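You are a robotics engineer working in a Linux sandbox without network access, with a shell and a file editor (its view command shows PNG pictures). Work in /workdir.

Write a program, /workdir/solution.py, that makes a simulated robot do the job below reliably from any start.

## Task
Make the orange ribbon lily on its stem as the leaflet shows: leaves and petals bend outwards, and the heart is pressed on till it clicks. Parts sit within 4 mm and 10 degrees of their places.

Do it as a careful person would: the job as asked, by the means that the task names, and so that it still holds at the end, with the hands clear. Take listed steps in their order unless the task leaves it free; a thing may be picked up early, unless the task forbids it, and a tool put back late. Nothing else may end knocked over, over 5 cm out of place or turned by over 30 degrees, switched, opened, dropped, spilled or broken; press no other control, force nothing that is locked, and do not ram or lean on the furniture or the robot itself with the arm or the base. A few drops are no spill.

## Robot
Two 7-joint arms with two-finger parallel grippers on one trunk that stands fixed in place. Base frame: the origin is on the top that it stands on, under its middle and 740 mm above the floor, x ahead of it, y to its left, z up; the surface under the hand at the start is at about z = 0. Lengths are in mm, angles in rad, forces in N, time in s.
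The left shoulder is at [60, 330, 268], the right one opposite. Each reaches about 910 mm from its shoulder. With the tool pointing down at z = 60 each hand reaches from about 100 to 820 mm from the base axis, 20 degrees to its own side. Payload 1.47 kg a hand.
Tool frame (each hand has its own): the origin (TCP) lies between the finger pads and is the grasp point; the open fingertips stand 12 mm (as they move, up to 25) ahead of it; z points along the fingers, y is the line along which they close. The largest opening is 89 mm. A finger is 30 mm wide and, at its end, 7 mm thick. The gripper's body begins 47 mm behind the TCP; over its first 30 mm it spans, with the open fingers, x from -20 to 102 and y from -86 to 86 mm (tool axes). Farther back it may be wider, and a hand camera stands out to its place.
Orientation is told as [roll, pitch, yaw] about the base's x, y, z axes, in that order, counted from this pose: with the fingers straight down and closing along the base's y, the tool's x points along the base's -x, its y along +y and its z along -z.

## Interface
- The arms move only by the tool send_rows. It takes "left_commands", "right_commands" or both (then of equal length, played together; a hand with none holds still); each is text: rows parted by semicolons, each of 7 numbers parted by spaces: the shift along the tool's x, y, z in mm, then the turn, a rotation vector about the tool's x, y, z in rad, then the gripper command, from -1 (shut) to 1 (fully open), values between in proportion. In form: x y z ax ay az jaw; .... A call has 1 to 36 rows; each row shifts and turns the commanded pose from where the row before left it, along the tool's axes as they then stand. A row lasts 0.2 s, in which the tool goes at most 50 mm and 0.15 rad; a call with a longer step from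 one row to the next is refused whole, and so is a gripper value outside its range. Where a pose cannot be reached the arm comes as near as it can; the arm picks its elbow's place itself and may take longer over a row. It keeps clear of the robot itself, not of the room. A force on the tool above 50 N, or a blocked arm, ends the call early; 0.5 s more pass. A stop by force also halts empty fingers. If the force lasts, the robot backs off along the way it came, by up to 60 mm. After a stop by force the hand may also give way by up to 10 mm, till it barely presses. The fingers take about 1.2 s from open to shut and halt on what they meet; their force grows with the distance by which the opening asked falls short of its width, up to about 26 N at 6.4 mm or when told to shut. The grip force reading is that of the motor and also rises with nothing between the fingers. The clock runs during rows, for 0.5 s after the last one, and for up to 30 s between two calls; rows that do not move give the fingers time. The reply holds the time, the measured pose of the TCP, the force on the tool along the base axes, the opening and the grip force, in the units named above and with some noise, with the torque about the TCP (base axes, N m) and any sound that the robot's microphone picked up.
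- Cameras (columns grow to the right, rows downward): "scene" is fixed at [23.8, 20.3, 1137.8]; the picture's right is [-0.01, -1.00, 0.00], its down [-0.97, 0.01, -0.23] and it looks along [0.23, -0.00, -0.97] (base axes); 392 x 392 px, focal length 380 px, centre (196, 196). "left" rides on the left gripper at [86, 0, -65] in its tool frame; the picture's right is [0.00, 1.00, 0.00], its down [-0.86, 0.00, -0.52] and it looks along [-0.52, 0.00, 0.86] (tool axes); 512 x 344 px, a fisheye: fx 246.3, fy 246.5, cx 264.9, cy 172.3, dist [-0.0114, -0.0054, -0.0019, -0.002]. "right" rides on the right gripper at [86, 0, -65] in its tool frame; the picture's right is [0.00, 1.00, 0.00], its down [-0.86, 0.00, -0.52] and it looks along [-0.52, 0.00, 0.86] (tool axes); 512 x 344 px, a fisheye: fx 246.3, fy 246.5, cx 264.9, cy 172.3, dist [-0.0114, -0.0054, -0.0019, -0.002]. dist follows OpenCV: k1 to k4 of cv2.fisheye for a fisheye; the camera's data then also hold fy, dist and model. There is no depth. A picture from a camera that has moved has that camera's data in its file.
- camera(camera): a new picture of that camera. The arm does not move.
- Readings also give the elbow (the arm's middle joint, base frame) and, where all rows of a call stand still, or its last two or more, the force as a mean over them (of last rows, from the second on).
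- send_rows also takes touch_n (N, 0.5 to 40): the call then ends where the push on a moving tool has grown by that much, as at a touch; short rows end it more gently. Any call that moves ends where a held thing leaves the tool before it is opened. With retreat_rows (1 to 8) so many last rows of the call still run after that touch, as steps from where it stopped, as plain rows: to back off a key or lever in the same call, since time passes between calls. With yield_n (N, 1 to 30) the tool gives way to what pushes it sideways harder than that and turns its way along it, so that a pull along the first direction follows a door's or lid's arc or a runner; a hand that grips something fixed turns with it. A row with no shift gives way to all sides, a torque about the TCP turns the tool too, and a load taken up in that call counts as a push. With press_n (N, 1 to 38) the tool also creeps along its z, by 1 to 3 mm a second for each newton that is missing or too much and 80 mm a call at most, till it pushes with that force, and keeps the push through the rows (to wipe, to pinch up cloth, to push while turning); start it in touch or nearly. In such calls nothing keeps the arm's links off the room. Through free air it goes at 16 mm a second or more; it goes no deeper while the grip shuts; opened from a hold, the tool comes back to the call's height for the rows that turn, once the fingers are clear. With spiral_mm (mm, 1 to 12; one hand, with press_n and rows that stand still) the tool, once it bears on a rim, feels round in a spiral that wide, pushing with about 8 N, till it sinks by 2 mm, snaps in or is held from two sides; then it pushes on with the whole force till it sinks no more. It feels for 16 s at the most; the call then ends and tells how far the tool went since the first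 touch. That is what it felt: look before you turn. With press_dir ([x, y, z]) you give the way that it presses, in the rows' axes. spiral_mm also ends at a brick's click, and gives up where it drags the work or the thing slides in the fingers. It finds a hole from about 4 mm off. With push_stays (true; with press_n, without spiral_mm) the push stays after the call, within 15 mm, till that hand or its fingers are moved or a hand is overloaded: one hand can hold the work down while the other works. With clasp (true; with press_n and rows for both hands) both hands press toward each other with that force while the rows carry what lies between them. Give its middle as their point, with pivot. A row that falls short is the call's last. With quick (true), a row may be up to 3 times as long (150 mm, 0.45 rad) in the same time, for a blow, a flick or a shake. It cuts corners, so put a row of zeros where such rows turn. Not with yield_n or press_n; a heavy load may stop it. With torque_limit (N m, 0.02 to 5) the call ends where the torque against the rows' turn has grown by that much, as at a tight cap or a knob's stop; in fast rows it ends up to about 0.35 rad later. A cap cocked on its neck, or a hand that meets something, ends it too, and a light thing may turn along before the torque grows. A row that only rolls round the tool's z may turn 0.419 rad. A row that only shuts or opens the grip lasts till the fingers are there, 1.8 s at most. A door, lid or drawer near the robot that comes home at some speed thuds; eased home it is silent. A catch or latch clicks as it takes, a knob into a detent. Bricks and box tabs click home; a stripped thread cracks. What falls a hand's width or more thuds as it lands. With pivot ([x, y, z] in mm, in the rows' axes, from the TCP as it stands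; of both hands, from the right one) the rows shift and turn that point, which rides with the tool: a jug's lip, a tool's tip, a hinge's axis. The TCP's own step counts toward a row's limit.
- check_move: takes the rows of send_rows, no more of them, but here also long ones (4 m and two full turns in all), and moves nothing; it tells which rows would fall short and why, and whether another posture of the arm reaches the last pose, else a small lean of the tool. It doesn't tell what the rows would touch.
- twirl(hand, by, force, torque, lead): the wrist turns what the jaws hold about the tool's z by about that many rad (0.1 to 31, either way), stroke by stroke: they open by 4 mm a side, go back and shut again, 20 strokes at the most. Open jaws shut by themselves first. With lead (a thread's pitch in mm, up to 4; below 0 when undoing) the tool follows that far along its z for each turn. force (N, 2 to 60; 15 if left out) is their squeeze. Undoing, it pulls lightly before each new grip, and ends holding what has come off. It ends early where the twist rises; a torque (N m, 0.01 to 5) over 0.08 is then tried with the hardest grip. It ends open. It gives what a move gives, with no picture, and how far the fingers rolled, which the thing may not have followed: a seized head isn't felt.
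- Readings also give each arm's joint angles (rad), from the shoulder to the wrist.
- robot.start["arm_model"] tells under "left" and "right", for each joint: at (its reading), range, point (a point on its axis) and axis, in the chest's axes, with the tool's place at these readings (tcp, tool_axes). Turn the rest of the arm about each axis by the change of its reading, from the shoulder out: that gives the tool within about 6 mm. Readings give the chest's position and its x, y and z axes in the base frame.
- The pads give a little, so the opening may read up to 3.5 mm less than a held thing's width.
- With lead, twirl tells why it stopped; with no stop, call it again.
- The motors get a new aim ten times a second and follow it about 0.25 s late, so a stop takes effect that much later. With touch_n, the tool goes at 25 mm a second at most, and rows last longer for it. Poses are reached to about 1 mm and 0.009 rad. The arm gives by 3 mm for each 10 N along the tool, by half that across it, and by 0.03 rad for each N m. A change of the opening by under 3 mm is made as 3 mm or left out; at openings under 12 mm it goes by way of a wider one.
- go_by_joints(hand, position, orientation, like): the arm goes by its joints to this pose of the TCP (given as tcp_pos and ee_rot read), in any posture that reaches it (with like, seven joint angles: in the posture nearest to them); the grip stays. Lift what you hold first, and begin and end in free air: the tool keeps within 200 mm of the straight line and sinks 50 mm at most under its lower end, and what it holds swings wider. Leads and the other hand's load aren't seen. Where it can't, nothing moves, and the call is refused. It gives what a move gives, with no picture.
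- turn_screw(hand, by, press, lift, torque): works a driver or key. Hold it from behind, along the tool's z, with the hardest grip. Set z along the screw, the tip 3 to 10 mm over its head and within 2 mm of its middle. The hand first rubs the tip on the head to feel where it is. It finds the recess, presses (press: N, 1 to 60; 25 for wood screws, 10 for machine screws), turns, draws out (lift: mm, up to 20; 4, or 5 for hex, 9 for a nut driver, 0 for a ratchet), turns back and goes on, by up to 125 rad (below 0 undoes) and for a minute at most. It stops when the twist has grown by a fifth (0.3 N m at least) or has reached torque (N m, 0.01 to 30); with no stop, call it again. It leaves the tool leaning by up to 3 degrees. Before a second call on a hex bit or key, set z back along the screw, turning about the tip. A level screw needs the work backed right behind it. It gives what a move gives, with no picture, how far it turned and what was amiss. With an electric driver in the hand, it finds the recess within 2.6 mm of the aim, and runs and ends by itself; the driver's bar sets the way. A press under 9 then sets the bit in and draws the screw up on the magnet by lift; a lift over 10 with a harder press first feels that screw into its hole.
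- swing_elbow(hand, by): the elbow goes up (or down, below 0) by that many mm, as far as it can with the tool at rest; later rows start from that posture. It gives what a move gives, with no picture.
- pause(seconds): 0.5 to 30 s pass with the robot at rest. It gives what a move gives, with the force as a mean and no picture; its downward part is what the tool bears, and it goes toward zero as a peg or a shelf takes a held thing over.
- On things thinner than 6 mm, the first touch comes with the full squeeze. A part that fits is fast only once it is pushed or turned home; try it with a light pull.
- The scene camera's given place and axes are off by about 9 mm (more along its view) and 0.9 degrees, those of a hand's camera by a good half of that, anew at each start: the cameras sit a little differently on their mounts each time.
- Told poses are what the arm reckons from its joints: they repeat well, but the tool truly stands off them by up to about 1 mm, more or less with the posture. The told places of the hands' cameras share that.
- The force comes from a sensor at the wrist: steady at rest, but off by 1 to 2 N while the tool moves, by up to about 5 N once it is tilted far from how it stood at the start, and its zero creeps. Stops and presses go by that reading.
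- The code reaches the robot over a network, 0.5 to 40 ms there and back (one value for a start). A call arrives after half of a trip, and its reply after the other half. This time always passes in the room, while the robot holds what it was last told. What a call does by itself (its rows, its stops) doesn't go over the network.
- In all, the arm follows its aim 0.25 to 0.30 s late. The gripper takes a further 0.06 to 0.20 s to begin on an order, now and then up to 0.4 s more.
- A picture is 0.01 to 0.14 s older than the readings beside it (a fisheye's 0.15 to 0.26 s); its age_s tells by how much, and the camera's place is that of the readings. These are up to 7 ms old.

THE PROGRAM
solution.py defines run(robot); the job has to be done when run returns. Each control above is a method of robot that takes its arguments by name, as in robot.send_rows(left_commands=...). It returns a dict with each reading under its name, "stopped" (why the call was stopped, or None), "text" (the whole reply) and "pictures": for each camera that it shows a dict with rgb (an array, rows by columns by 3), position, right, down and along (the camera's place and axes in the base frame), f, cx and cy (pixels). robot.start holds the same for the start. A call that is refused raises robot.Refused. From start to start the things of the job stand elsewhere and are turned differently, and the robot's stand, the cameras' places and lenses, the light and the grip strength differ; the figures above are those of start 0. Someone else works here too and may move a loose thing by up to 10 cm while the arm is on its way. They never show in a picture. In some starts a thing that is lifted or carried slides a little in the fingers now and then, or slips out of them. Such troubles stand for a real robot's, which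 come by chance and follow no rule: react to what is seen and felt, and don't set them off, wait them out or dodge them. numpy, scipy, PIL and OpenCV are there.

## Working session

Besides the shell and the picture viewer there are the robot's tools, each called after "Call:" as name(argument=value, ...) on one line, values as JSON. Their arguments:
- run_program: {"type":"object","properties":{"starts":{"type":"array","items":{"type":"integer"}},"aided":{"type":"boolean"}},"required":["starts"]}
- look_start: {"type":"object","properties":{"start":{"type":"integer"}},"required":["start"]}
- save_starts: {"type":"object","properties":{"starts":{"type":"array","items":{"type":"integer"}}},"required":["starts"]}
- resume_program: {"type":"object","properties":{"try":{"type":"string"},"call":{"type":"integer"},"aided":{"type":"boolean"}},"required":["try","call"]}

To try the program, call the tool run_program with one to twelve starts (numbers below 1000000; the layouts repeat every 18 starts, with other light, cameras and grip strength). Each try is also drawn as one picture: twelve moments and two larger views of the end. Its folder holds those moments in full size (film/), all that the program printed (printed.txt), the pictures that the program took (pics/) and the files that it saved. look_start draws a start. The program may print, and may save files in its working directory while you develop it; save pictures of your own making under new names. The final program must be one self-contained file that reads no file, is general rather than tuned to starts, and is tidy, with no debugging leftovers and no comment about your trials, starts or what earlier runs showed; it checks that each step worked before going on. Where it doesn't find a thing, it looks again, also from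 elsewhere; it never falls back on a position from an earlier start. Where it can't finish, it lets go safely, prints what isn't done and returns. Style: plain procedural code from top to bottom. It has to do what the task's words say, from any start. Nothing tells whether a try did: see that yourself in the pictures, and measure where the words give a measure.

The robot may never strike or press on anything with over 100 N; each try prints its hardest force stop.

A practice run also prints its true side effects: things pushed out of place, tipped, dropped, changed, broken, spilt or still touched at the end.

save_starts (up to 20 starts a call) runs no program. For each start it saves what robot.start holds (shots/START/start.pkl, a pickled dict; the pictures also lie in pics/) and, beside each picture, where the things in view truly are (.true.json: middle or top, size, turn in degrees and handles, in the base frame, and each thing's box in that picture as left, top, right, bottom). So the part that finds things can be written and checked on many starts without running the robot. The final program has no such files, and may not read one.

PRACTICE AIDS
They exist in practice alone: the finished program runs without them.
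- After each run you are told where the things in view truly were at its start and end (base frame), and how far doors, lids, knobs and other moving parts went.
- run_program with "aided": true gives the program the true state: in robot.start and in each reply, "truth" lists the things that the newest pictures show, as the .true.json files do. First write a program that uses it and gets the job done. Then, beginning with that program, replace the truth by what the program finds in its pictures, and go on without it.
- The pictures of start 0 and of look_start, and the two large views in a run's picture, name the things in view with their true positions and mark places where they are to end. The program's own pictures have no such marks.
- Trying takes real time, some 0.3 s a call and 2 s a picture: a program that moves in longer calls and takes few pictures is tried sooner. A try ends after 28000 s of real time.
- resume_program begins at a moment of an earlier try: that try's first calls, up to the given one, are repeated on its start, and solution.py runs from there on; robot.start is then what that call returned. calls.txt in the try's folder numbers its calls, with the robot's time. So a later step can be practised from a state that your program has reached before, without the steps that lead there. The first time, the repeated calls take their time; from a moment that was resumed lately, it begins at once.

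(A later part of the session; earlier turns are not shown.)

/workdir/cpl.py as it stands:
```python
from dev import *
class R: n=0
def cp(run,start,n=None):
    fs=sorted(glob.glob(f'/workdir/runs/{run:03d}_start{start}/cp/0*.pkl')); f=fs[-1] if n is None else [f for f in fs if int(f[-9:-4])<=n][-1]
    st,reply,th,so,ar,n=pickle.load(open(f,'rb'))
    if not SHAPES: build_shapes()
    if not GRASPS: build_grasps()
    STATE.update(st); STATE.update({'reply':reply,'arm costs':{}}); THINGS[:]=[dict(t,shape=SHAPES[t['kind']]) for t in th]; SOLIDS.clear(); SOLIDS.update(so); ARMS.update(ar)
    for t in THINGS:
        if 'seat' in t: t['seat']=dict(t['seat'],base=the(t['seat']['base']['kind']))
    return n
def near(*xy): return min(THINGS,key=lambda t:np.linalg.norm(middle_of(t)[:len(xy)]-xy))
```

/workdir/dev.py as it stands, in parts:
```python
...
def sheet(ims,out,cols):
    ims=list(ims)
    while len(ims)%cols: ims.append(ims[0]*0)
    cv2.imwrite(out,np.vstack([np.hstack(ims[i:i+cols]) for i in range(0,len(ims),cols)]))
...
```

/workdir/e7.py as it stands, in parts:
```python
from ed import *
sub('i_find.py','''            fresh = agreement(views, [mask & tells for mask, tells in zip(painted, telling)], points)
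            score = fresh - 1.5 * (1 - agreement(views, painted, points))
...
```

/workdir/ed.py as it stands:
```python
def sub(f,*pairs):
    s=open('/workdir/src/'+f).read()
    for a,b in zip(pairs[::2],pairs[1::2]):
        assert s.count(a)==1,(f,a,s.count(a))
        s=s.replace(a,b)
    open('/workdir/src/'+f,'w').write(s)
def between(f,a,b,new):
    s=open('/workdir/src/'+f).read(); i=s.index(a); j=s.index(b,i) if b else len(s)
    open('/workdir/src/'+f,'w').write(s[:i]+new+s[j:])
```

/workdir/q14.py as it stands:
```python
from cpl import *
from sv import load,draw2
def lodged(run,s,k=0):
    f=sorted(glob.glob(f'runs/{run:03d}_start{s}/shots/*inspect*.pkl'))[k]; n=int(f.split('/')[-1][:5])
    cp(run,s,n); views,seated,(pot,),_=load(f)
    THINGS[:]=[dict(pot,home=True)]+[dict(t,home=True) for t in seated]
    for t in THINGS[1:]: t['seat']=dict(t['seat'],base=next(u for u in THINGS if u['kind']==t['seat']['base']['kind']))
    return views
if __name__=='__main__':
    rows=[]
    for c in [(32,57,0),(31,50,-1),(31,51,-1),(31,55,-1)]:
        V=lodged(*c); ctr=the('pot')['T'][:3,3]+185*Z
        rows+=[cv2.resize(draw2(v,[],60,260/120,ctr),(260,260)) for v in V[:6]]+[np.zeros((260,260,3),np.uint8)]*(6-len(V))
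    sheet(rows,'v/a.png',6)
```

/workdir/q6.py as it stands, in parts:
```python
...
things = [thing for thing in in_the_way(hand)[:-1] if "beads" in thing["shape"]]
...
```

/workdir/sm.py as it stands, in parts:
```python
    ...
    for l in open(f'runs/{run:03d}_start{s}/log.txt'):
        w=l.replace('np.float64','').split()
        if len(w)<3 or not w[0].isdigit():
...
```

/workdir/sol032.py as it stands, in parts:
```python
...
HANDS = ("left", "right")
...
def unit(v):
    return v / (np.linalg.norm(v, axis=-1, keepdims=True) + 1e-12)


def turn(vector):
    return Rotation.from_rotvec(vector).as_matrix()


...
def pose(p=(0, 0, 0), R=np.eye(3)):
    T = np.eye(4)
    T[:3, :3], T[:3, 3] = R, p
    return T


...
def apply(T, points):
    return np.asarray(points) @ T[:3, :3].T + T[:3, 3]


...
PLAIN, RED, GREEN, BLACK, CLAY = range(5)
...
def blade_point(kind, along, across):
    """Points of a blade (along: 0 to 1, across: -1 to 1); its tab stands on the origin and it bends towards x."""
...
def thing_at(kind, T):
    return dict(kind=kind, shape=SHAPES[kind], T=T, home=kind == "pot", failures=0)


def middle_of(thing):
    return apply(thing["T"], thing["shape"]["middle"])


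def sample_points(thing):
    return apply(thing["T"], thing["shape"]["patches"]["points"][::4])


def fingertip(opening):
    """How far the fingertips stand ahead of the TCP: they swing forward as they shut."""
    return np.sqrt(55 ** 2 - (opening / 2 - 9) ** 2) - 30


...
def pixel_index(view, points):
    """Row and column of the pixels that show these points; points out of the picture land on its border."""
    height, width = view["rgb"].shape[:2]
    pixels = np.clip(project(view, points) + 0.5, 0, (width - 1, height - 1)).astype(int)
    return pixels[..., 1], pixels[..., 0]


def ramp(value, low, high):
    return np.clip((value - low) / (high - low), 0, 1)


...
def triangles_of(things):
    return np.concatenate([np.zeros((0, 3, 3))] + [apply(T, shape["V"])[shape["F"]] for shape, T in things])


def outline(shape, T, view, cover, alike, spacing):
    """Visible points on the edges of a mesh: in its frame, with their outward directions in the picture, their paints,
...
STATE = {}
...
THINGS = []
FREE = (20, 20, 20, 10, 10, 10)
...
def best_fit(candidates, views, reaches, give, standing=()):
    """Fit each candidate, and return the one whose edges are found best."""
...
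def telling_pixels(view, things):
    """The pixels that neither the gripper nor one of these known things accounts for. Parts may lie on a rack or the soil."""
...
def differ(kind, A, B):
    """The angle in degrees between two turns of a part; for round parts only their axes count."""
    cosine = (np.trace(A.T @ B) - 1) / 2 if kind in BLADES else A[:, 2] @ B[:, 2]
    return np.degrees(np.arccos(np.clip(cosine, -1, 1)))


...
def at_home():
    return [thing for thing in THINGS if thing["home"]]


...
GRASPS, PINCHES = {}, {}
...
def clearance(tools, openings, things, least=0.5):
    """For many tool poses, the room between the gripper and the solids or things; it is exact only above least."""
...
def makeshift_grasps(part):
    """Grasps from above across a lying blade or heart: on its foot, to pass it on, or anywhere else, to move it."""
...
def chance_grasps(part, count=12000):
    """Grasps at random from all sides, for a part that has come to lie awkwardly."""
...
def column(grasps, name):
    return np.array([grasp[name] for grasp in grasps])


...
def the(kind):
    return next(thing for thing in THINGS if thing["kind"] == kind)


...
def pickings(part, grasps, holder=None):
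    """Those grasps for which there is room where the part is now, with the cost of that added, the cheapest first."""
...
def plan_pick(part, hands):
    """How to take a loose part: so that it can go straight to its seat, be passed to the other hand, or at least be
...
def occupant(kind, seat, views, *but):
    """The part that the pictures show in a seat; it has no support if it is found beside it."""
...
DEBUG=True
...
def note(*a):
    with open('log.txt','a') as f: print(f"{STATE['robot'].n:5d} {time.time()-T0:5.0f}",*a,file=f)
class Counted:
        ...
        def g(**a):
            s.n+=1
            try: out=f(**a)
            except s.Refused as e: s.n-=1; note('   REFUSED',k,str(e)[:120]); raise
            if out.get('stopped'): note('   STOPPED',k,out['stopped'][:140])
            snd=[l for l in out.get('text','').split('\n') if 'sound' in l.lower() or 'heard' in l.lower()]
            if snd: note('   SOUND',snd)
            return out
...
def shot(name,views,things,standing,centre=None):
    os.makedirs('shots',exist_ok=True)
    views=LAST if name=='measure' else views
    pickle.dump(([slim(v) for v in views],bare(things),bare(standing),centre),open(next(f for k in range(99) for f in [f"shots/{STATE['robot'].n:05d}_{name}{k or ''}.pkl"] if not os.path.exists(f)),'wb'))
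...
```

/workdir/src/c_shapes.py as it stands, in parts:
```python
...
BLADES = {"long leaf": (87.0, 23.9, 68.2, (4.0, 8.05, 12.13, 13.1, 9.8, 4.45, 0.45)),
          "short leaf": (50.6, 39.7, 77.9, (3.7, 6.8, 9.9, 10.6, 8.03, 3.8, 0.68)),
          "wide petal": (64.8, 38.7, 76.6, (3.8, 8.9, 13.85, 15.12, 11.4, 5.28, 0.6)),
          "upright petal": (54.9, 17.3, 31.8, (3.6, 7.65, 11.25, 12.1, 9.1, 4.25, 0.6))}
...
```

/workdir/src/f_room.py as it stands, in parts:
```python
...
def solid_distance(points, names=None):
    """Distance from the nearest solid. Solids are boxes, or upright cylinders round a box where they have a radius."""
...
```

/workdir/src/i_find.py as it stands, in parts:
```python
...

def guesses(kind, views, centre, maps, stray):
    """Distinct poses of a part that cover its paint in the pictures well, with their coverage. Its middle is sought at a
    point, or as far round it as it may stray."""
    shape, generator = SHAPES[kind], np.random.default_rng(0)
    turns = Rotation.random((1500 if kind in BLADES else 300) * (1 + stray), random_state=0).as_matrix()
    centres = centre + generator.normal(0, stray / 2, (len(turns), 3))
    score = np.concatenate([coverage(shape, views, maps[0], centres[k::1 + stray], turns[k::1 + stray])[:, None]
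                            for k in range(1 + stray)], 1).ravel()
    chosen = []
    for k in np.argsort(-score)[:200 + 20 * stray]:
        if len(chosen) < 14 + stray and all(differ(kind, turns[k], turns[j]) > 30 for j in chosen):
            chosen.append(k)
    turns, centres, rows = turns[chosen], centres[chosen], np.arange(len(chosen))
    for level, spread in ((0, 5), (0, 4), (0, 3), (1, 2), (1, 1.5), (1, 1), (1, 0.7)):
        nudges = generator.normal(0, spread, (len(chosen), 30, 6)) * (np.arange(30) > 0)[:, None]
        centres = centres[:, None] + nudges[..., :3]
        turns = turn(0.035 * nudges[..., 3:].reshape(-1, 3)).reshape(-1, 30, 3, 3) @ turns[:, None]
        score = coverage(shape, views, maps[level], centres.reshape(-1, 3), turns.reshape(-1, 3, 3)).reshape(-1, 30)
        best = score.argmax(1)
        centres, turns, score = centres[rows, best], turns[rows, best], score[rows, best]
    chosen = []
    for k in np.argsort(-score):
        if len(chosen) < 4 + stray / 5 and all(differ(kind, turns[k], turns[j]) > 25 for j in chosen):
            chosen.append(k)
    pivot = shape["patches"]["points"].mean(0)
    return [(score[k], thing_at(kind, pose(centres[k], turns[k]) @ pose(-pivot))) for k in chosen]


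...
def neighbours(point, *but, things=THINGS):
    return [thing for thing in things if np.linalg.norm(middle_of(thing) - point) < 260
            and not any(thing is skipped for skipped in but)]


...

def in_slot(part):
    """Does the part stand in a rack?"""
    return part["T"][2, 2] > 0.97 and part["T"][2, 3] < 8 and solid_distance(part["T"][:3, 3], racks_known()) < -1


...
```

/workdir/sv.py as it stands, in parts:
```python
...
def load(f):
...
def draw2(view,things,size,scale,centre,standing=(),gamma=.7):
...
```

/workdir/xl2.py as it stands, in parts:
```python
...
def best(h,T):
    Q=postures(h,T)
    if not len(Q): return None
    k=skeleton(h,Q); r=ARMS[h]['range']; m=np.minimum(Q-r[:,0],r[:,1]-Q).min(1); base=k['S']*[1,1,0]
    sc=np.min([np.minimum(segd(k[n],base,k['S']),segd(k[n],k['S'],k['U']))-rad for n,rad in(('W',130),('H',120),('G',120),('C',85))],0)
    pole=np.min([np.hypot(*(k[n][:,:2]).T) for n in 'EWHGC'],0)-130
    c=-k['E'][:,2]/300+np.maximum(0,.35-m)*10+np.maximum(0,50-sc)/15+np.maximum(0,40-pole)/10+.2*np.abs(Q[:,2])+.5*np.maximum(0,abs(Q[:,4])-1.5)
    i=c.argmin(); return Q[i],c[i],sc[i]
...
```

Call:
resume_program(try="032_start57", call=1368)

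```text
start 57: the program ran to its end; ended at 2296 s after 69 calls; force stops 0; side effects: none; picture: runs/034_start57/film.png
truly, at the start (base frame, mm): flower pot middle [376.0, 28.0, 86.0], turned -93.0 degrees; long satin leaf middle [280.0, -390.0, 2.0], turned 19.0 degrees; long satin leaf middle [427.0, -171.0, 41.0], turned 0.0 degrees; short satin leaf middle [417.0, -229.0, 25.0], turned 0.0 degrees; short satin leaf middle [487.0, -16.0, 3.0], turned 97.0 degrees; large petal ring middle [424.0, 488.0, 14.0], turned 133.0 degrees; wide satin petal middle [262.0, 464.0, 8.0], turned -88.0 degrees; wide satin petal middle [307.0, 367.0, 29.0], turned -8.0 degrees; wide satin petal middle [278.0, 175.0, 1.0], turned 8.0 degrees; wide satin petal middle [462.0, 380.0, 8.0], turned 162.0 degrees; wide satin petal middle [408.0, 266.0, 9.0], turned 170.0 degrees; wide satin petal middle [232.0, 5.0, 1.0], turned 152.0 degrees; small petal ring middle [285.0, 271.0, 21.0], turned 166.0 degrees; upright satin petal middle [191.0, -268.0, 8.0], turned -22.0 degrees; upright satin petal middle [323.0, -171.0, 38.0], turned 0.0 degrees; upright satin petal middle [323.0, -229.0, 38.0], turned 0.0 degrees
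truly, at the end (base frame, mm): flower pot middle [376.0, 28.0, 86.0], turned -93.0 degrees; long satin leaf middle [378.0, 80.0, 80.0], turned 87.0 degrees; long satin leaf middle [373.0, -24.0, 80.0], turned -93.0 degrees; short satin leaf middle [335.0, -5.0, 55.0], turned 178.0 degrees; short satin leaf middle [405.0, 27.0, 96.0], turned -3.0 degrees; large petal ring middle [376.0, 28.0, 142.0], turned 91.0 degrees; wide satin petal middle [337.0, 5.0, 163.0], turned -149.0 degrees; wide satin petal middle [415.0, 51.0, 163.0], turned 31.0 degrees; wide satin petal middle [442.0, 173.0, 3.0], turned -157.0 degrees; wide satin petal middle [336.0, 51.0, 163.0], turned 151.0 degrees; wide satin petal middle [376.0, -17.0, 163.0], turned -89.0 degrees; wide satin petal middle [489.0, -11.0, 17.0], turned 165.0 degrees; small petal ring middle [376.0, 28.0, 155.0], turned -89.0 degrees; upright satin petal middle [392.0, 45.0, 185.0], turned 46.0 degrees; upright satin petal middle [360.0, 12.0, 185.0], turned -134.0 degrees; upright satin petal middle [376.0, 21.0, 200.0], turned -44.0 degrees
refused 0 of 20 home 15 rounds 0 calls 1437 real 85
```

Call:
resume_program(try="032_start57", call=1368)

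```text
start 57: the program ran to its end; ended at 2298 s after 69 calls; force stops 0; side effects: none; picture: runs/035_start57/film.png
truly, at the start (base frame, mm): flower pot middle [376.0, 28.0, 86.0], turned -93.0 degrees; long satin leaf middle [280.0, -390.0, 2.0], turned 19.0 degrees; long satin leaf middle [427.0, -171.0, 41.0], turned 0.0 degrees; short satin leaf middle [417.0, -229.0, 25.0], turned 0.0 degrees; short satin leaf middle [487.0, -16.0, 3.0], turned 97.0 degrees; large petal ring middle [424.0, 488.0, 14.0], turned 133.0 degrees; wide satin petal middle [262.0, 464.0, 8.0], turned -88.0 degrees; wide satin petal middle [307.0, 367.0, 29.0], turned -8.0 degrees; wide satin petal middle [278.0, 175.0, 1.0], turned 8.0 degrees; wide satin petal middle [462.0, 380.0, 8.0], turned 162.0 degrees; wide satin petal middle [408.0, 266.0, 9.0], turned 170.0 degrees; wide satin petal middle [232.0, 5.0, 1.0], turned 152.0 degrees; small petal ring middle [285.0, 271.0, 21.0], turned 166.0 degrees; upright satin petal middle [191.0, -268.0, 8.0], turned -22.0 degrees; upright satin petal middle [323.0, -171.0, 38.0], turned 0.0 degrees; upright satin petal middle [323.0, -229.0, 38.0], turned 0.0 degrees
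truly, at the end (base frame, mm): flower pot middle [376.0, 28.0, 86.0], turned -93.0 degrees; long satin leaf middle [378.0, 80.0, 80.0], turned 87.0 degrees; long satin leaf middle [373.0, -24.0, 80.0], turned -93.0 degrees; short satin leaf middle [335.0, -5.0, 55.0], turned 178.0 degrees; short satin leaf middle [405.0, 27.0, 96.0], turned -3.0 degrees; large petal ring middle [376.0, 28.0, 142.0], turned 91.0 degrees; wide satin petal middle [337.0, 5.0, 163.0], turned -149.0 degrees; wide satin petal middle [415.0, 51.0, 163.0], turned 31.0 degrees; wide satin petal middle [442.0, 173.0, 3.0], turned -157.0 degrees; wide satin petal middle [336.0, 51.0, 163.0], turned 151.0 degrees; wide satin petal middle [376.0, -17.0, 163.0], turned -89.0 degrees; wide satin petal middle [489.0, -11.0, 17.0], turned 165.0 degrees; small petal ring middle [376.0, 28.0, 155.0], turned -89.0 degrees; upright satin petal middle [392.0, 45.0, 185.0], turned 46.0 degrees; upright satin petal middle [360.0, 12.0, 185.0], turned -134.0 degrees; upright satin petal middle [379.0, 15.0, 196.0], turned -52.0 degrees
refused 0 of 20 home 15 rounds 0 calls 1437 real 78
```

Call:
resume_program(try="032_start57", call=1368)

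```text
start 57: the program ran to its end; ended at 2298 s after 69 calls; force stops 0; side effects: none; picture: runs/036_start57/film.png
truly, at the start (base frame, mm): flower pot middle [376.0, 28.0, 86.0], turned -93.0 degrees; long satin leaf middle [280.0, -390.0, 2.0], turned 19.0 degrees; long satin leaf middle [427.0, -171.0, 41.0], turned 0.0 degrees; short satin leaf middle [417.0, -229.0, 25.0], turned 0.0 degrees; short satin leaf middle [487.0, -16.0, 3.0], turned 97.0 degrees; large petal ring middle [424.0, 488.0, 14.0], turned 133.0 degrees; wide satin petal middle [262.0, 464.0, 8.0], turned -88.0 degrees; wide satin petal middle [307.0, 367.0, 29.0], turned -8.0 degrees; wide satin petal middle [278.0, 175.0, 1.0], turned 8.0 degrees; wide satin petal middle [462.0, 380.0, 8.0], turned 162.0 degrees; wide satin petal middle [408.0, 266.0, 9.0], turned 170.0 degrees; wide satin petal middle [232.0, 5.0, 1.0], turned 152.0 degrees; small petal ring middle [285.0, 271.0, 21.0], turned 166.0 degrees; upright satin petal middle [191.0, -268.0, 8.0], turned -22.0 degrees; upright satin petal middle [323.0, -171.0, 38.0], turned 0.0 degrees; upright satin petal middle [323.0, -229.0, 38.0], turned 0.0 degrees
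truly, at the end (base frame, mm): flower pot middle [376.0, 28.0, 86.0], turned -93.0 degrees; long satin leaf middle [378.0, 80.0, 80.0], turned 87.0 degrees; long satin leaf middle [373.0, -24.0, 80.0], turned -93.0 degrees; short satin leaf middle [335.0, -5.0, 55.0], turned 178.0 degrees; short satin leaf middle [405.0, 27.0, 96.0], turned -3.0 degrees; large petal ring middle [376.0, 28.0, 142.0], turned 91.0 degrees; wide satin petal middle [337.0, 5.0, 163.0], turned -149.0 degrees; wide satin petal middle [415.0, 51.0, 163.0], turned 31.0 degrees; wide satin petal middle [442.0, 173.0, 3.0], turned -157.0 degrees; wide satin petal middle [336.0, 51.0, 163.0], turned 151.0 degrees; wide satin petal middle [376.0, -17.0, 163.0], turned -89.0 degrees; wide satin petal middle [489.0, -11.0, 17.0], turned 165.0 degrees; small petal ring middle [376.0, 28.0, 155.0], turned -89.0 degrees; upright satin petal middle [391.0, 45.0, 185.0], turned 46.0 degrees; upright satin petal middle [360.0, 12.0, 185.0], turned -134.0 degrees; upright satin petal middle [382.0, -5.0, 171.0], turned -91.0 degrees
refused 0 of 20 home 15 rounds 0 calls 1437 real 86
```

```bash
cd /workdir && ls -d runs/03[3-9]* && grep -c "joints\[:, \[1, 5\]\]" src/f_room.py src/k_route.py; cat > q16.py <<'E'
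from q14 import *
rows=[]
for r in (33,34,35,36):
    V=lodged(r,57); ctr=the('pot')['T'][:3,3]+185*Z; print(r,len(V),[round(np.degrees(np.arcsin(unit(v['camera'][:3,3]-ctr)[2]))) for v in V])
    rows+=[cv2.resize(draw2(v,[],85,195/170,ctr),(195,195)) for v in V[:8]]+[np.zeros((195,195,3),np.uint8)]*(8-len(V))
sheet(rows,'v/a.png',8)
E
OMP_NUM_THREADS=1 python q16.py
```

```text
runs/033_start57
runs/034_start57
runs/035_start57
runs/036_start57
src/f_room.py:1
src/k_route.py:1
33 8 [36, 35, 36, 37, 36, 37, 37, 37]
34 8 [36, 35, 36, 37, 36, 36, 37, 37]
35 8 [36, 35, 36, 37, 36, 36, 37, 37]
36 8 [36, 35, 36, 37, 36, 36, 37, 37]
```

View /workdir/v/a.png

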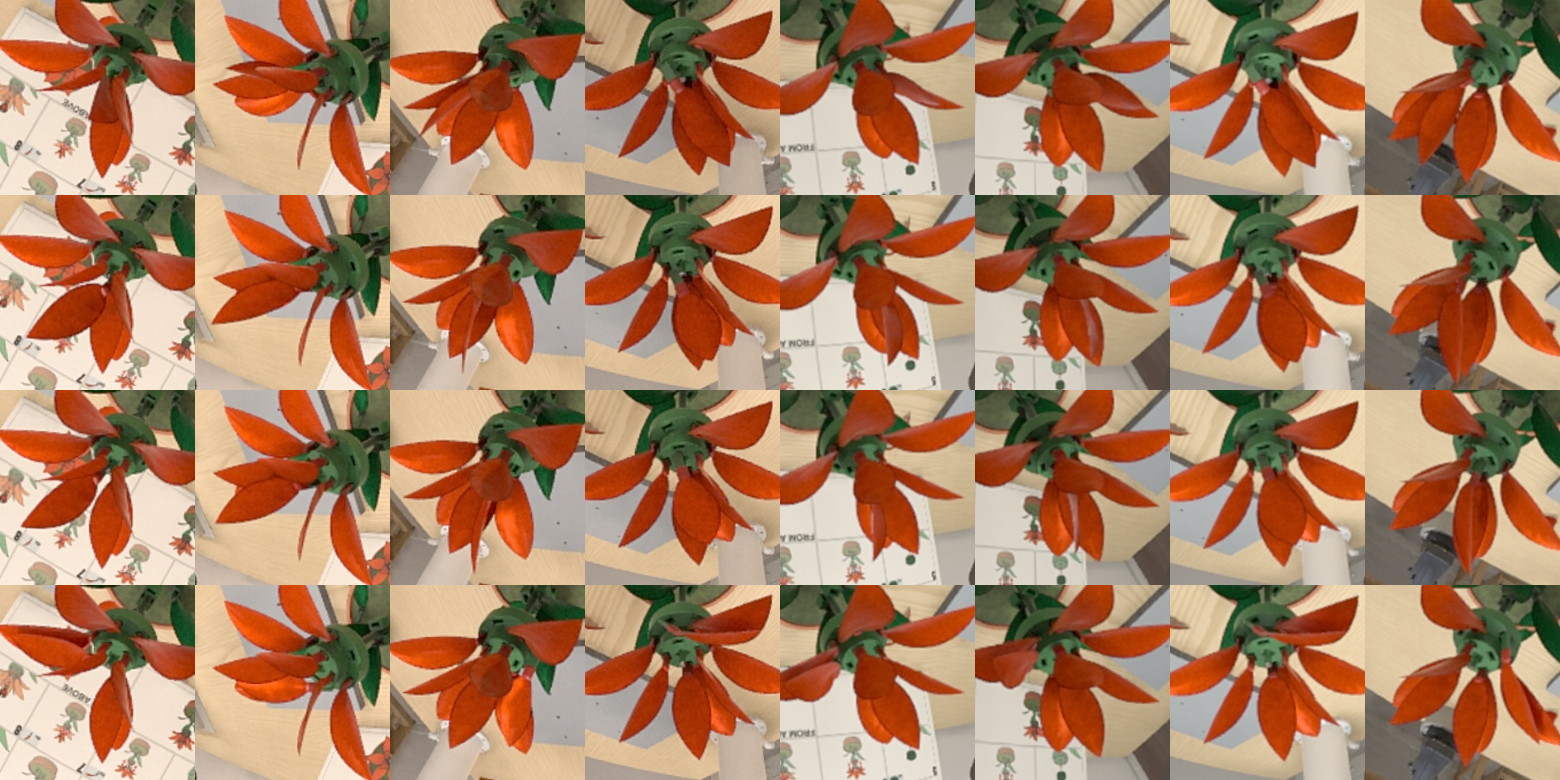

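```bash
cd /workdir && sed -n 78,103p src/c_shapes.py; cat > q17.py <<'E'
from q14 import *
CASES=[((32,57,0),(369,30,191)),((32,57,3),(369,30,191)),((31,50,-1),None),((31,51,-1),None),((31,55,-1),None),((33,57,0),(367,30,192)),((34,57,0),(376,21,200)),((35,57,0),(379,15,196)),((36,57,0),(382,-5,171))]
def prepared(c):
    f=f'cache/lodged_{c[0]}_{c[1]}_{c[2]}.pkl'; V=lodged(*c)
    if not os.path.exists(f):
        out=[]
        for part in THINGS:
            if part['kind'] in BLADES:
                o=occupant(part['kind'],part['seat'],V,part); out.append((o['T'],o['support'],o['sought']))
            else: out.append((part['T'],1,0))
        pickle.dump(out,open(f,'wb'))
    out=pickle.load(open(f,'rb'))
    for t,(T,s,n) in zip(THINGS,out):
        t['home']=s>0.38 or n<60
        if s>0.5: t['T']=T
    THINGS[:]=at_home(); return V
def stray_edges(view, things):
    cover = triangles_of([(thing["shape"], thing["T"]) for thing in things])
    known = np.zeros(view["open"].shape, np.uint8)
    for thing in things:
        known[pixel_index(view, apply(thing["T"], outline(thing["shape"], thing["T"], view, cover, [], 1)[0]))] = 1
    red = cv2.dilate(view["paint"][..., RED], np.ones((3, 3))) > 0.5
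    return (cv2.Canny(cv2.GaussianBlur(view["rgb"],(0,0),0.7).astype(np.uint8), 30, 55,L2gradient=True) > 0) & red & (cv2.dilate(known, np.ones((3, 3))) == 0)
if __name__=='__main__':
    rows=[]
    for c,_ in [CASES[k] for k in (0,2,3,4,5,8)]:
        V=prepared(c); ctr=the('pot')['T'][:3,3]+185*Z; print(c,len(THINGS))
        for v in V[:6]:
            e=stray_edges(v,THINGS); w=dict(v,rgb=v['rgb'].copy()); w['rgb'][e]=(0,255,255)
            rows.append(cv2.resize(draw2(w,[],60 if c[0]<33 else 80,2.0,ctr),(230,230)))
    sheet(rows,'v/a.png',6)
E
grep -n "DEBUG" dev.py; OMP_NUM_THREADS=1 python q17.py
```

```text
def patches(shape, count=64):
    """A mesh cut down to a few spots of equal area, with their normals and paints."""
    corners = shape["V"][shape["F"]]
    area = np.linalg.norm(np.cross(corners[:, 1] - corners[:, 0], corners[:, 2] - corners[:, 0]), axis=1) / 2
    area *= shape["paint"] != PLAIN
    face = np.searchsorted(np.cumsum(area), (np.arange(count) + 0.5) / count * area.sum())
    shares = np.random.default_rng(0).dirichlet((2, 2, 2), count)
    sheet = np.isin(face, np.flatnonzero(shape["sheet"]))
    return dict(points=np.einsum("nk,nkd->nd", shares, corners[face]), paint=shape["paint"][face],
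                normal=shape["normal"][face] * np.where(sheet, 1, 0.5)[:, None] * area.sum() / count)


def surface_points(shape, spacing):
    """Points all over a mesh, about that far apart."""
    corners = shape["V"][shape["F"]]
    size = np.linalg.norm(corners - np.roll(corners, 1, 1), axis=2).max(1)
    counts = np.ceil(2 * size / spacing).astype(int)
    points = [shape["V"]]
    for count in np.unique(counts):
        shares = np.array([(i, j, count - i - j) for i in range(count + 1) for j in range(count + 1 - i)]) / count
        points.append((shares @ corners[counts == count]).reshape(-1, 3))
    points = np.vstack(points)
    return points[np.unique(np.round(points / spacing), axis=0, return_index=True)[1]]


def build_shapes():
36:DEBUG=False
(32, 57, 0) 16
(31, 50, -1) 15
(31, 51, -1) 15
(31, 55, -1) 16
(33, 57, 0) 13
(36, 57, 0) 13
```

View /workdir/v/a.png

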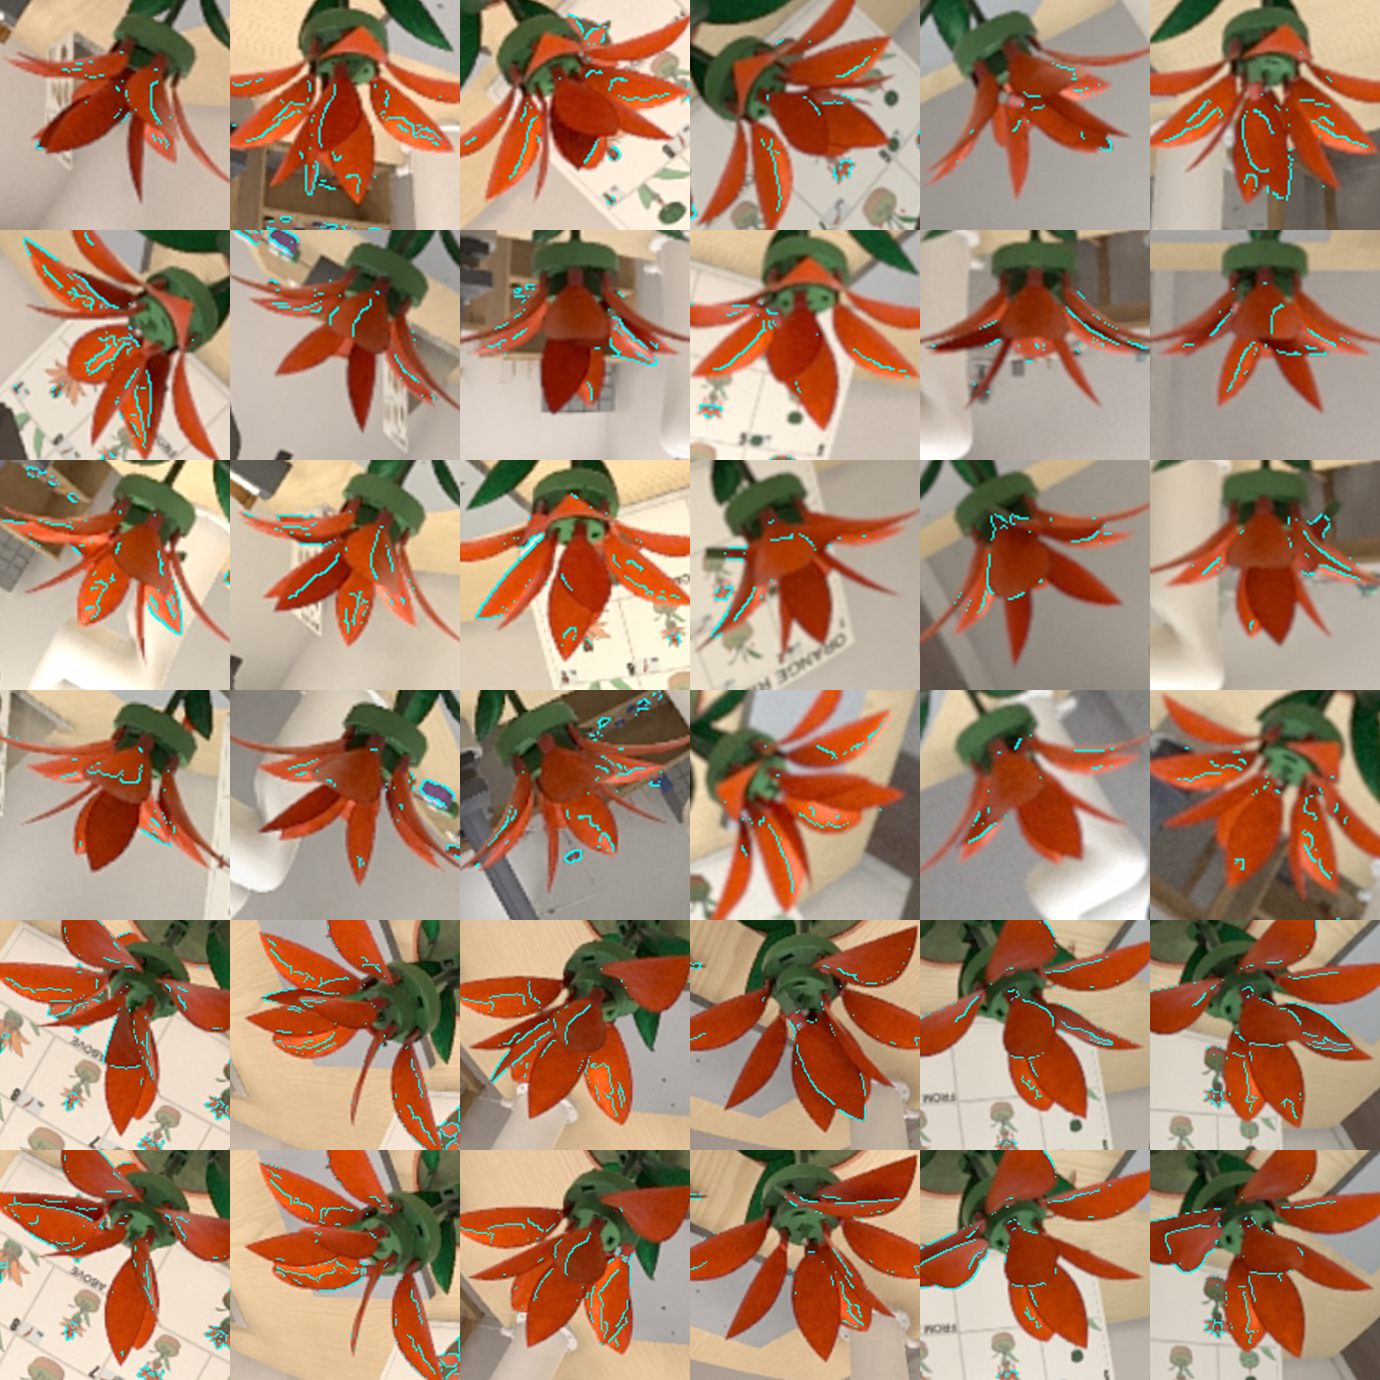

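```bash
cd /workdir && cat > q18.py <<'E'
from q17 import *
def stray_edges(view, things):
    cover = triangles_of([(thing["shape"], thing["T"]) for thing in things])
    known = np.zeros(view["open"].shape, np.uint8)
    for thing in things:
        known[pixel_index(view, apply(thing["T"], outline(thing["shape"], thing["T"], view, cover, [], 1)[0]))] = 1
    fine, broad = (np.sqrt(sum(cv2.Sobel(cv2.GaussianBlur(view["rgb"], (0, 0), blur), -1, *way) ** 2 for way in ((0, 1), (1, 0))).sum(2)) for blur in (0.5, 1.8))
    red = cv2.dilate(view["paint"][..., RED], np.ones((3, 3))) > 0.5
    return ramp(fine - 1.15*broad, 4, 25) * red * (cv2.dilate(known, np.ones((3, 3))) == 0)
def lodged_guesses(kind, views, standing, W=1.0):
    chance=np.random.default_rng(0); step=1.25
    low=the('pot')['T'][:3,3]+(-85,-85,130)
    grid=(low+step*np.stack(np.indices((137,137,96)),-1)).astype(np.float32)
    body=np.zeros(grid.shape[:3],np.float32); rim=body.copy(); out=body.copy()
    for view in views:
        index=pixel_index(view,grid); tells=telling_pixels(view,standing); red=view['paint'][...,RED]
        body+=(red*tells)[index]; out+=((1-cv2.dilate(red,np.ones((2,2))))*tells)[index]
        rim+=cv2.GaussianBlur(stray_edges(view,standing).astype(np.float32),(0,0),0.7)[index]
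    body=body-2*out; rim=rim*(out<1.5)
    rim=rim**1.5
    along=np.linspace(0.04,0.98,14)[:,None]
    inner=blade_point(kind,along[::2],np.array([-0.8,0,0.8])).reshape(-1,3); edge=blade_point(kind,along,np.array([-1.,1.])).reshape(-1,3)
    P=np.vstack([inner,edge]); pivot=P.mean(0); P=(P-pivot).astype(np.float32)
    def scores(centres,turns,vols):
        cells=np.clip(((centres[:,None]+P@turns.transpose(0,2,1)-low)/step+0.5).astype(int),0,np.array(body.shape)-1)
        k=np.ravel_multi_index(np.moveaxis(cells,-1,0),body.shape)
        return vols[0].ravel()[k[:,:len(inner)]].mean(1)+W*vols[1].ravel()[k[:,len(inner):]].mean(1)
    levels=[(ndimage.gaussian_filter(ndimage.maximum_filter(body,s),b),ndimage.gaussian_filter(ndimage.maximum_filter(rim,s),b)) for s,b in ((3,1.5),(2,0.7),(1,0.5))]
    inside=grid[(body>-1)&(out<1)]
    C,R=[],[]
    for _ in range(10):
        c=chance.choice(inside,40000); r=Rotation.random(40000,random_state=chance).as_matrix(); k=np.argsort(-scores(c,r,levels[0]))[:150]; C.append(c[k]); R.append(r[k])
    centres,turns=np.concatenate(C),np.concatenate(R)
    for level,spread in ((0,3),(0,2),(0,1.5),(1,1.5),(1,1),(1,1),(2,.7),(2,.5),(2,.4)):
        n=len(centres); nudges=chance.normal(0,spread,(n,30,6))*(np.arange(30)>0)[:,None]
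        centres=centres[:,None]+nudges[...,:3]; turns=turn(0.045*nudges[...,3:].reshape(-1,3)).reshape(-1,30,3,3)@turns[:,None]
        score=scores(centres.reshape(-1,3),turns.reshape(-1,3,3),levels[level]).reshape(-1,30); best=score.argmax(1); rows=np.argsort(-score.max(1))[:int(0.8*n)]
        centres,turns,score=centres[rows,best[rows]],turns[rows,best[rows]],score[rows,best[rows]]
    chosen=[]
    for k in range(len(score)):
        if len(chosen)<12 and all(differ(kind,turns[k],turns[j])>12 or np.linalg.norm(centres[k]-centres[j])>5 for j in chosen): chosen.append(k)
    return [dict(thing_at(kind,pose(centres[k],turns[k])@pose(-pivot)),score=score[k]) for k in chosen]
if __name__=='__main__':
    rows=[]
    for c,tr in [CASES[int(k)] for k in sys.argv[2:]]:
        V=prepared(c); t=time.time(); G=lodged_guesses('upright petal',V,list(THINGS),float(sys.argv[1])); t1=time.time()-t
        p=best_fit(G,V,(3,2,1.5),FREE,list(THINGS))
        print(c,tr,round(t1),round(time.time()-t),' | '.join(f"{'*'*(g is p)}{g['score']:.1f} {g['support']:.2f} {g['merit']:.0f} {middle_of(g).round().astype(int)}" for g in G if g is p or any(g is h for h in G[:3])))
        m=the('pot')['T'][:3,3]+185*Z
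        rows+=[cv2.resize(draw2(v,[p],60 if c[0]<33 else 80,2.0,m,THINGS),(230,230)) for v in V[:6]]
    sheet(rows,f'v/{"a" if sys.argv[2]=="0" else "b"}.png',6)
E
(OMP_NUM_THREADS=1 python q18.py 1 0 1 2 3 4 > o1 2>&1 &  OMP_NUM_THREADS=1 python q18.py 1 5 6 7 8 > o2 2>&1; wait); cat o1 o2
```

```text
(32, 57, 0) (369, 30, 191) 4 6 2.2 0.65 141 [369  30 190] | *2.1 0.59 142 [361  43 187] | 2.0 0.41 32 [364  27 186]
(32, 57, 3) (369, 30, 191) 4 5 2.8 0.12 -177 [403 -73 150] | 2.7 0.16 -132 [403 -59 150] | 2.3 0.17 -144 [403 -70 149] | *1.8 0.21 -93 [407 -53 140]
(31, 50, -1) None 3 4 3.0 0.56 85 [315 -19 176] | *2.8 0.58 101 [311 -18 175] | 2.7 0.47 88 [308 -30 181]
(31, 51, -1) None 3 5 3.5 0.31 -6 [329  36 188] | 3.5 0.24 -56 [325  21 192] | *3.4 0.51 73 [318  29 167]
(31, 55, -1) None 4 6 2.2 0.34 4 [338 -27 168] | 2.2 0.37 15 [331 -30 181] | 2.1 0.29 -15 [331 -26 185] | *2.0 0.47 48 [336 -46 165]
(33, 57, 0) (367, 30, 192) 5 7 *5.9 0.52 181 [367  29 191] | 5.3 0.32 -17 [360  29 199] | 4.8 0.32 -9 [357  37 184]
(34, 57, 0) (376, 21, 200) 4 5 *7.6 0.60 254 [376  23 198] | 7.2 0.33 -0 [375  18 208] | 6.3 0.22 -165 [364  27 210]
(35, 57, 0) (379, 15, 196) 4 6 *7.0 0.63 332 [378  15 195] | 5.9 0.41 112 [378  12 205] | 5.3 0.35 21 [368  27 199]
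(36, 57, 0) (382, -5, 171) 4 6 6.3 0.39 55 [385  -2 165] | *6.1 0.52 203 [382  -3 169] | 6.1 0.30 -42 [380 -17 176]
```

```bash
cd /workdir && python - <<'E'
from ed import *
sub('i_find.py','''def in_slot(part):''','''def stray_edges(view, things):
    """How much of a sharp edge on red there is at each pixel, apart from the edges of these things."""
    cover = triangles_of([(thing["shape"], thing["T"]) for thing in things])
    known = np.zeros(view["open"].shape, np.uint8)
    for thing in things:
        known[pixel_index(view, apply(thing["T"], outline(thing["shape"], thing["T"], view, cover, [], 1)[0]))] = 1
    sharp, soft = (np.linalg.norm(np.dstack([cv2.Sobel(cv2.GaussianBlur(view["rgb"], (0, 0), blur), -1, *way)
                                             for way in ((0, 1), (1, 0))]), axis=2) for blur in (0.5, 1.8))
    red, known = (cv2.dilate(image, np.ones((3, 3))) for image in (view["paint"][..., RED], known))
    return cv2.GaussianBlur(ramp(sharp - 1.15 * soft, 4, 25) * (red > 0.5) * (known == 0), (0, 0), 0.7)


def lodged_guesses(kind, views, standing, step=1.25):
    """Distinct poses of a petal among those on the flower, in which its blade lies on red and its rim on stray edges."""
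    chance, low = STATE["chance"], the("pot")["T"][:3, 3] + (-85, -85, 125)
    grid = (low + step * np.stack(np.indices((137, 137, 100)), -1)).astype(np.float32)
    fresh, bare, edged = np.zeros((3, *grid.shape[:3]), np.float32)
    for view in views:
        index, tells, red = pixel_index(view, grid), telling_pixels(view, standing), view["paint"][..., RED]
        fresh += (red * tells)[index]
        bare += ((1 - cv2.dilate(red, np.ones((2, 2)))) * tells)[index]
        edged += stray_edges(view, standing)[index]
    levels = [[ndimage.gaussian_filter(ndimage.maximum_filter(volume, size), blur)
               for volume in (fresh - 2 * bare, edged ** 1.5 * (bare < 1.5))] for size, blur in ((3, 1.5), (2, 0.7), (1, 0.5))]
    along = np.linspace(0.04, 0.98, 14)[:, None]
    blade = blade_point(kind, along[::2], np.array([-0.8, 0, 0.8])).reshape(-1, 3)
    rim, pivot = blade_point(kind, along, np.array([-1.0, 1.0])).reshape(-1, 3), blade.mean(0)

    def rate(centres, turns, level):
        total = 0
        for points, volume in zip((blade, rim), levels[level]):
            cells = (centres[:, None] + (points - pivot) @ turns.transpose(0, 2, 1) - low) / step + 0.5
            total = total + volume[tuple(np.clip(cells.astype(int), 0, np.subtract(volume.shape, 1)).T)].mean(0)
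        return total

    starts = []
    for centres in chance.choice(grid[bare < 1], (10, 40000)):
        turns = Rotation.random(len(centres), random_state=chance).as_matrix()
        starts += [(centres[k], turns[k]) for k in np.argsort(-rate(centres, turns, 0))[:150]]
    centres, turns = map(np.array, zip(*starts))
    for level, spread in ((0, 3), (0, 2), (0, 1.5), (1, 1.5), (1, 1), (1, 1), (2, 0.7), (2, 0.5), (2, 0.4)):
        centres, turns = nudged(centres, turns, spread, 0.045, chance)
        score = rate(centres.reshape(-1, 3), turns.reshape(-1, 3, 3), level).reshape(-1, 30)
        rows = np.argsort(-score.max(1))[:int(0.8 * len(score))]
        centres, turns = centres[rows, score[rows].argmax(1)], turns[rows, score[rows].argmax(1)]
    chosen = []
    for k in range(len(centres)):
        if len(chosen) < 10 and all(differ(kind, turns[k], turns[j]) > 12 or np.linalg.norm(centres[k] - centres[j]) > 5 for j in chosen):
            chosen.append(k)
    return [thing_at(kind, pose(centres[k], turns[k]) @ pose(-pivot)) for k in chosen]


def find_lodged(kind, views):
    """A petal that has fallen among those on the flower, or None."""
    standing = at_home()
    rivals = lodged_guesses(kind, views, standing)
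    best_fit(rivals, views, (3, 2, 1.5), FREE, standing)
    seated = cKDTree(np.vstack([apply(thing["T"], thing["shape"]["points"]) for thing in standing]))
    rivals = [part for part in rivals if np.median(seated.query(sample_points(part))[0]) > 1.5]
    best = rivals and best_fit([max(rivals, key=merit_of)], views, (3, 2, 1.5, 1.5), FREE, standing)
    if DEBUG and best: note('   lodged', round(best['support'], 2), round(best['merit']), middle_of(best), best['T'][:3, 2]); shot('refit', views, [best], standing)
    return best if best and best["support"] > 0.42 and best["merit"] > 60 else None


def lodged(part):
    """Is this a loose petal that hangs in the flower?"""
    return "petal" in part["kind"] and middle_of(part)[2] > 120 and solid_distance(middle_of(part), ["flower"]) < 40


def in_slot(part):''',
'''        nudges = generator.normal(0, spread, (len(chosen), 30, 6)) * (np.arange(30) > 0)[:, None]
        centres = centres[:, None] + nudges[..., :3]
        turns = turn(0.035 * nudges[..., 3:].reshape(-1, 3)).reshape(-1, 30, 3, 3) @ turns[:, None]
''','''        centres, turns = nudged(centres, turns, spread, 0.035, generator)
''',
'''def guesses(kind, views''','''def nudged(centres, turns, spread, lever, generator):
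    """Thirty variants of each pose; the first is the pose itself."""
    nudges = generator.normal(0, spread, (len(centres), 30, 6)) * (np.arange(30) > 0)[:, None]
    return centres[:, None] + nudges[..., :3], turn(lever * nudges[..., 3:].reshape(-1, 3)).reshape(-1, 30, 3, 3) @ turns[:, None]


def guesses(kind, views''')
E
cat > q19.py <<'E'
from q17 import *
rows=[]
for c,tr in [CASES[int(k)] for k in sys.argv[1:]]:
    V=prepared(c); t=time.time(); p=find_lodged('upright petal',V)
    print(c,tr,p and (round(p['support'],2),round(p['merit']),middle_of(p),p['T'][:3,2]),round(time.time()-t))
    if not p: continue
    THINGS.append(p); others=neighbours(middle_of(p),p)
    for name,g in (('proper',GRASPS[p['kind']]),('make',makeshift_grasps(p)),('pinch',PINCHES[p['kind']]),('chance',chance_grasps(p))):
        o=pickings(p,g) if g else []
        if not o: print('   ',name,0); continue
        tools=p['T']@column(o,'tool'); shut=clearance(tools,2*np.ceil(column(o,'width')/2),others,-9); good=np.flatnonzero(shut>0.7)
        print('   ',name,len(o),len(good),[(round(o[k]['cost'],1),round(o[k]['width']),round(shut[k],1),apply(o[k]['tool'],fingertip(o[k]['width'])*Z).round(),tools[k][:3,2]) for k in good[:2]])
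    plan=plan_pick(p,HANDS); print('   plan',plan and (round(plan['cost'],1),'seat' in plan,round(plan['width'],1)))
E
(OMP_NUM_THREADS=1 python q19.py 0 1 2 3 4 > o1 2>&1 &  OMP_NUM_THREADS=1 python q19.py 5 6 7 8 > o2 2>&1; wait); cat o1 o2 | sed 's/np.float64//g;s/array//g'
```

```text
(32, 57, 0) (369, 30, 191) ((0.69), 156, ([369.59,  29.7 , 190.36]), ([-0.73,  0.33,  0.59])) 6
    proper 0
    make 94 94 [((3.0), 4, (5.0), ([19.,  0., 63.]), ([ 0.39,  0.22, -0.89])), ((3.2), 3, (5.0), ([19.,  0., 63.]), ([ 0.38,  0.19, -0.91]))]
    pinch 0
    chance 326 173 [((7.0), 13, (2.0), ([ 8.,  5., 57.]), ([ 0.38,  0.39, -0.84])), ((7.2), 16, (1.2), ([ 4.,  5., 49.]), ([ 0.43,  0.48, -0.77]))]
   plan ((31.7), False, (4.4))
(32, 57, 3) (369, 30, 191) None 6
(31, 50, -1) None ((0.67), 131, ([313.15, -20.02, 176.49]), ([-0.38, -0.56,  0.74])) 5
    proper 20 18 [((3.7), 21, (3.5), ([20.,  0., 62.]), ([-0.04, -0.33, -0.94])), ((3.7), 21, (2.2), ([21.,  0., 60.]), ([ 0.06, -0.15, -0.99]))]
    make 78 76 [((3.8), 21, (2.0), ([24.,  2., 62.]), ([ 0.11, -0.51, -0.85])), ((3.8), 21, (2.4), ([22.,  2., 62.]), ([ 0.11, -0.51, -0.85]))]
    pinch 18 12 [((7.3), 9, (2.2), ([ 10., -12.,  44.]), ([ 0.37,  0.72, -0.59])), ((7.5), 9, (1.9), ([  9., -12.,  40.]), ([ 0.37,  0.72, -0.59]))]
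    chance 247 182 [((8.1), 24, (1.9), ([21., 11., 49.]), ([ 0.46, -0.32, -0.83])), ((8.2), 29, (2.2), ([17.,  5., 36.]), ([ 0.34,  0.32, -0.88]))]
   plan ((7.5), True, (21.2))
(31, 51, -1) None ((0.53), 90, ([316.8 ,  27.68, 167.25]), ([ 0.03, -0.42,  0.91])) 6
    proper 102 102 [((2.4), 23, (6.2), ([21.,  0., 51.]), ([-0.1 ,  0.02, -0.99])), ((2.4), 23, (6.2), ([21.,  0., 51.]), ([-0.1 ,  0.02, -0.99]))]
    make 238 238 [((2.6), 15, (13.1), ([19., -1., 56.]), ([ 0.01,  0.45, -0.89])), ((2.8), 16, (15.1), ([20.,  1., 56.]), ([ 0.03,  0.42, -0.91]))]
    pinch 62 62 [((6.8), 2, (3.8), ([ 7., 11., 45.]), ([ 0.04,  0.77, -0.63])), ((6.8), 5, (16.0), ([11.,  7., 56.]), ([ 0.03,  0.93, -0.37]))]
    chance 551 549 [((6.9), 14, (8.6), ([15.,  0., 46.]), ([-0.12,  0.45, -0.89])), ((7.1), 17, (9.0), ([20., 11., 46.]), ([ 0.32,  0.26, -0.91]))]
   plan ((6.5), True, (21.6))
(31, 55, -1) None None 6
(33, 57, 0) (367, 30, 192) ((0.69), 350, ([366.7 ,  29.7 , 191.37]), ([-0.8 ,  0.23,  0.56])) 6
    proper 0
    make 126 126 [((2.2), 3, (6.5), ([19.,  0., 63.]), ([ 0.36,  0.22, -0.91])), ((2.6), 4, (7.0), ([18.,  0., 63.]), ([ 0.27,  0.36, -0.89]))]
    pinch 10 0 []
    chance 395 254 [((7.0), 15, (2.3), ([ 3., -1., 41.]), ([ 0.29,  0.45, -0.85])), ((7.0), 4, (6.1), ([16., 10., 67.]), ([ 0.29,  0.47, -0.83]))]
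   plan ((30.8), False, (3.0))
(34, 57, 0) (376, 21, 200) ((0.82), 476, ([375.31,  21.94, 199.18]), ([-0.35, -0.13,  0.93])) 7
    proper 0
    make 540 540 [((1.0), 4, (10.7), ([11., -1., 49.]), ([-0.46, -0.26, -0.85])), ((1.0), 4, (9.7), ([10., -2., 48.]), ([-0.46, -0.26, -0.85]))]
    pinch 88 88 [((5.9), 2, (11.4), ([ 7., 11., 45.]), ([-0.  ,  0.42, -0.91])), ((5.9), 2, (10.5), ([ 5., 11., 41.]), ([-0.  ,  0.42, -0.91]))]
    chance 1633 1608 [((5.8), 2, (11.0), ([10.,  8., 49.]), ([-0.16,  0.33, -0.93])), ((5.8), 2, (13.6), ([10.,  7., 49.]), ([-0.37, -0.05, -0.93]))]
   plan ((29.2), False, (3.8))
(35, 57, 0) (379, 15, 196) ((0.71), 423, ([378.12,  15.57, 195.38]), ([-0.28, -0.05,  0.96])) 7
    proper 0
    make 438 438 [((1.5), 5, (17.4), ([20., -2., 61.]), ([-0.41, -0.32, -0.85])), ((1.5), 4, (19.7), ([20., -0., 62.]), ([-0.41, -0.32, -0.85]))]
    pinch 76 68 [((5.8), 2, (10.4), ([ 7., 11., 45.]), ([-0.02,  0.4 , -0.92])), ((6.0), 2, (6.9), ([ 5., 11., 41.]), ([-0.02,  0.4 , -0.92]))]
    chance 1654 1593 [((5.9), 3, (7.7), ([10.,  8., 49.]), ([-0.04,  0.46, -0.89])), ((6.0), 2, (17.7), ([10., 18., 55.]), ([ 0.21,  0.59, -0.78]))]
   plan ((29.8), False, (4.7))
(36, 57, 0) (382, -5, 171) ((0.7), 422, ([381.92,  -3.89, 170.31]), ([-0.37, -0.47,  0.8 ])) 7
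    proper 0
    make 22 10 [((6.4), 20, (0.8), ([21.,  5., 60.]), ([-0.17,  0.  , -0.98])), ((6.4), 20, (0.8), ([21.,  5., 60.]), ([-0.17,  0.  , -0.98]))]
    pinch 0
    chance 109 18 [((8.5), 3, (2.9), ([-9., 16., 40.]), ([ 0.32,  0.79, -0.52])), ((8.8), 46, (2.8), ([15.,  6., 47.]), ([-0.08, -0.43, -0.9 ]))]
   plan ((32.4), False, (22.0))
```

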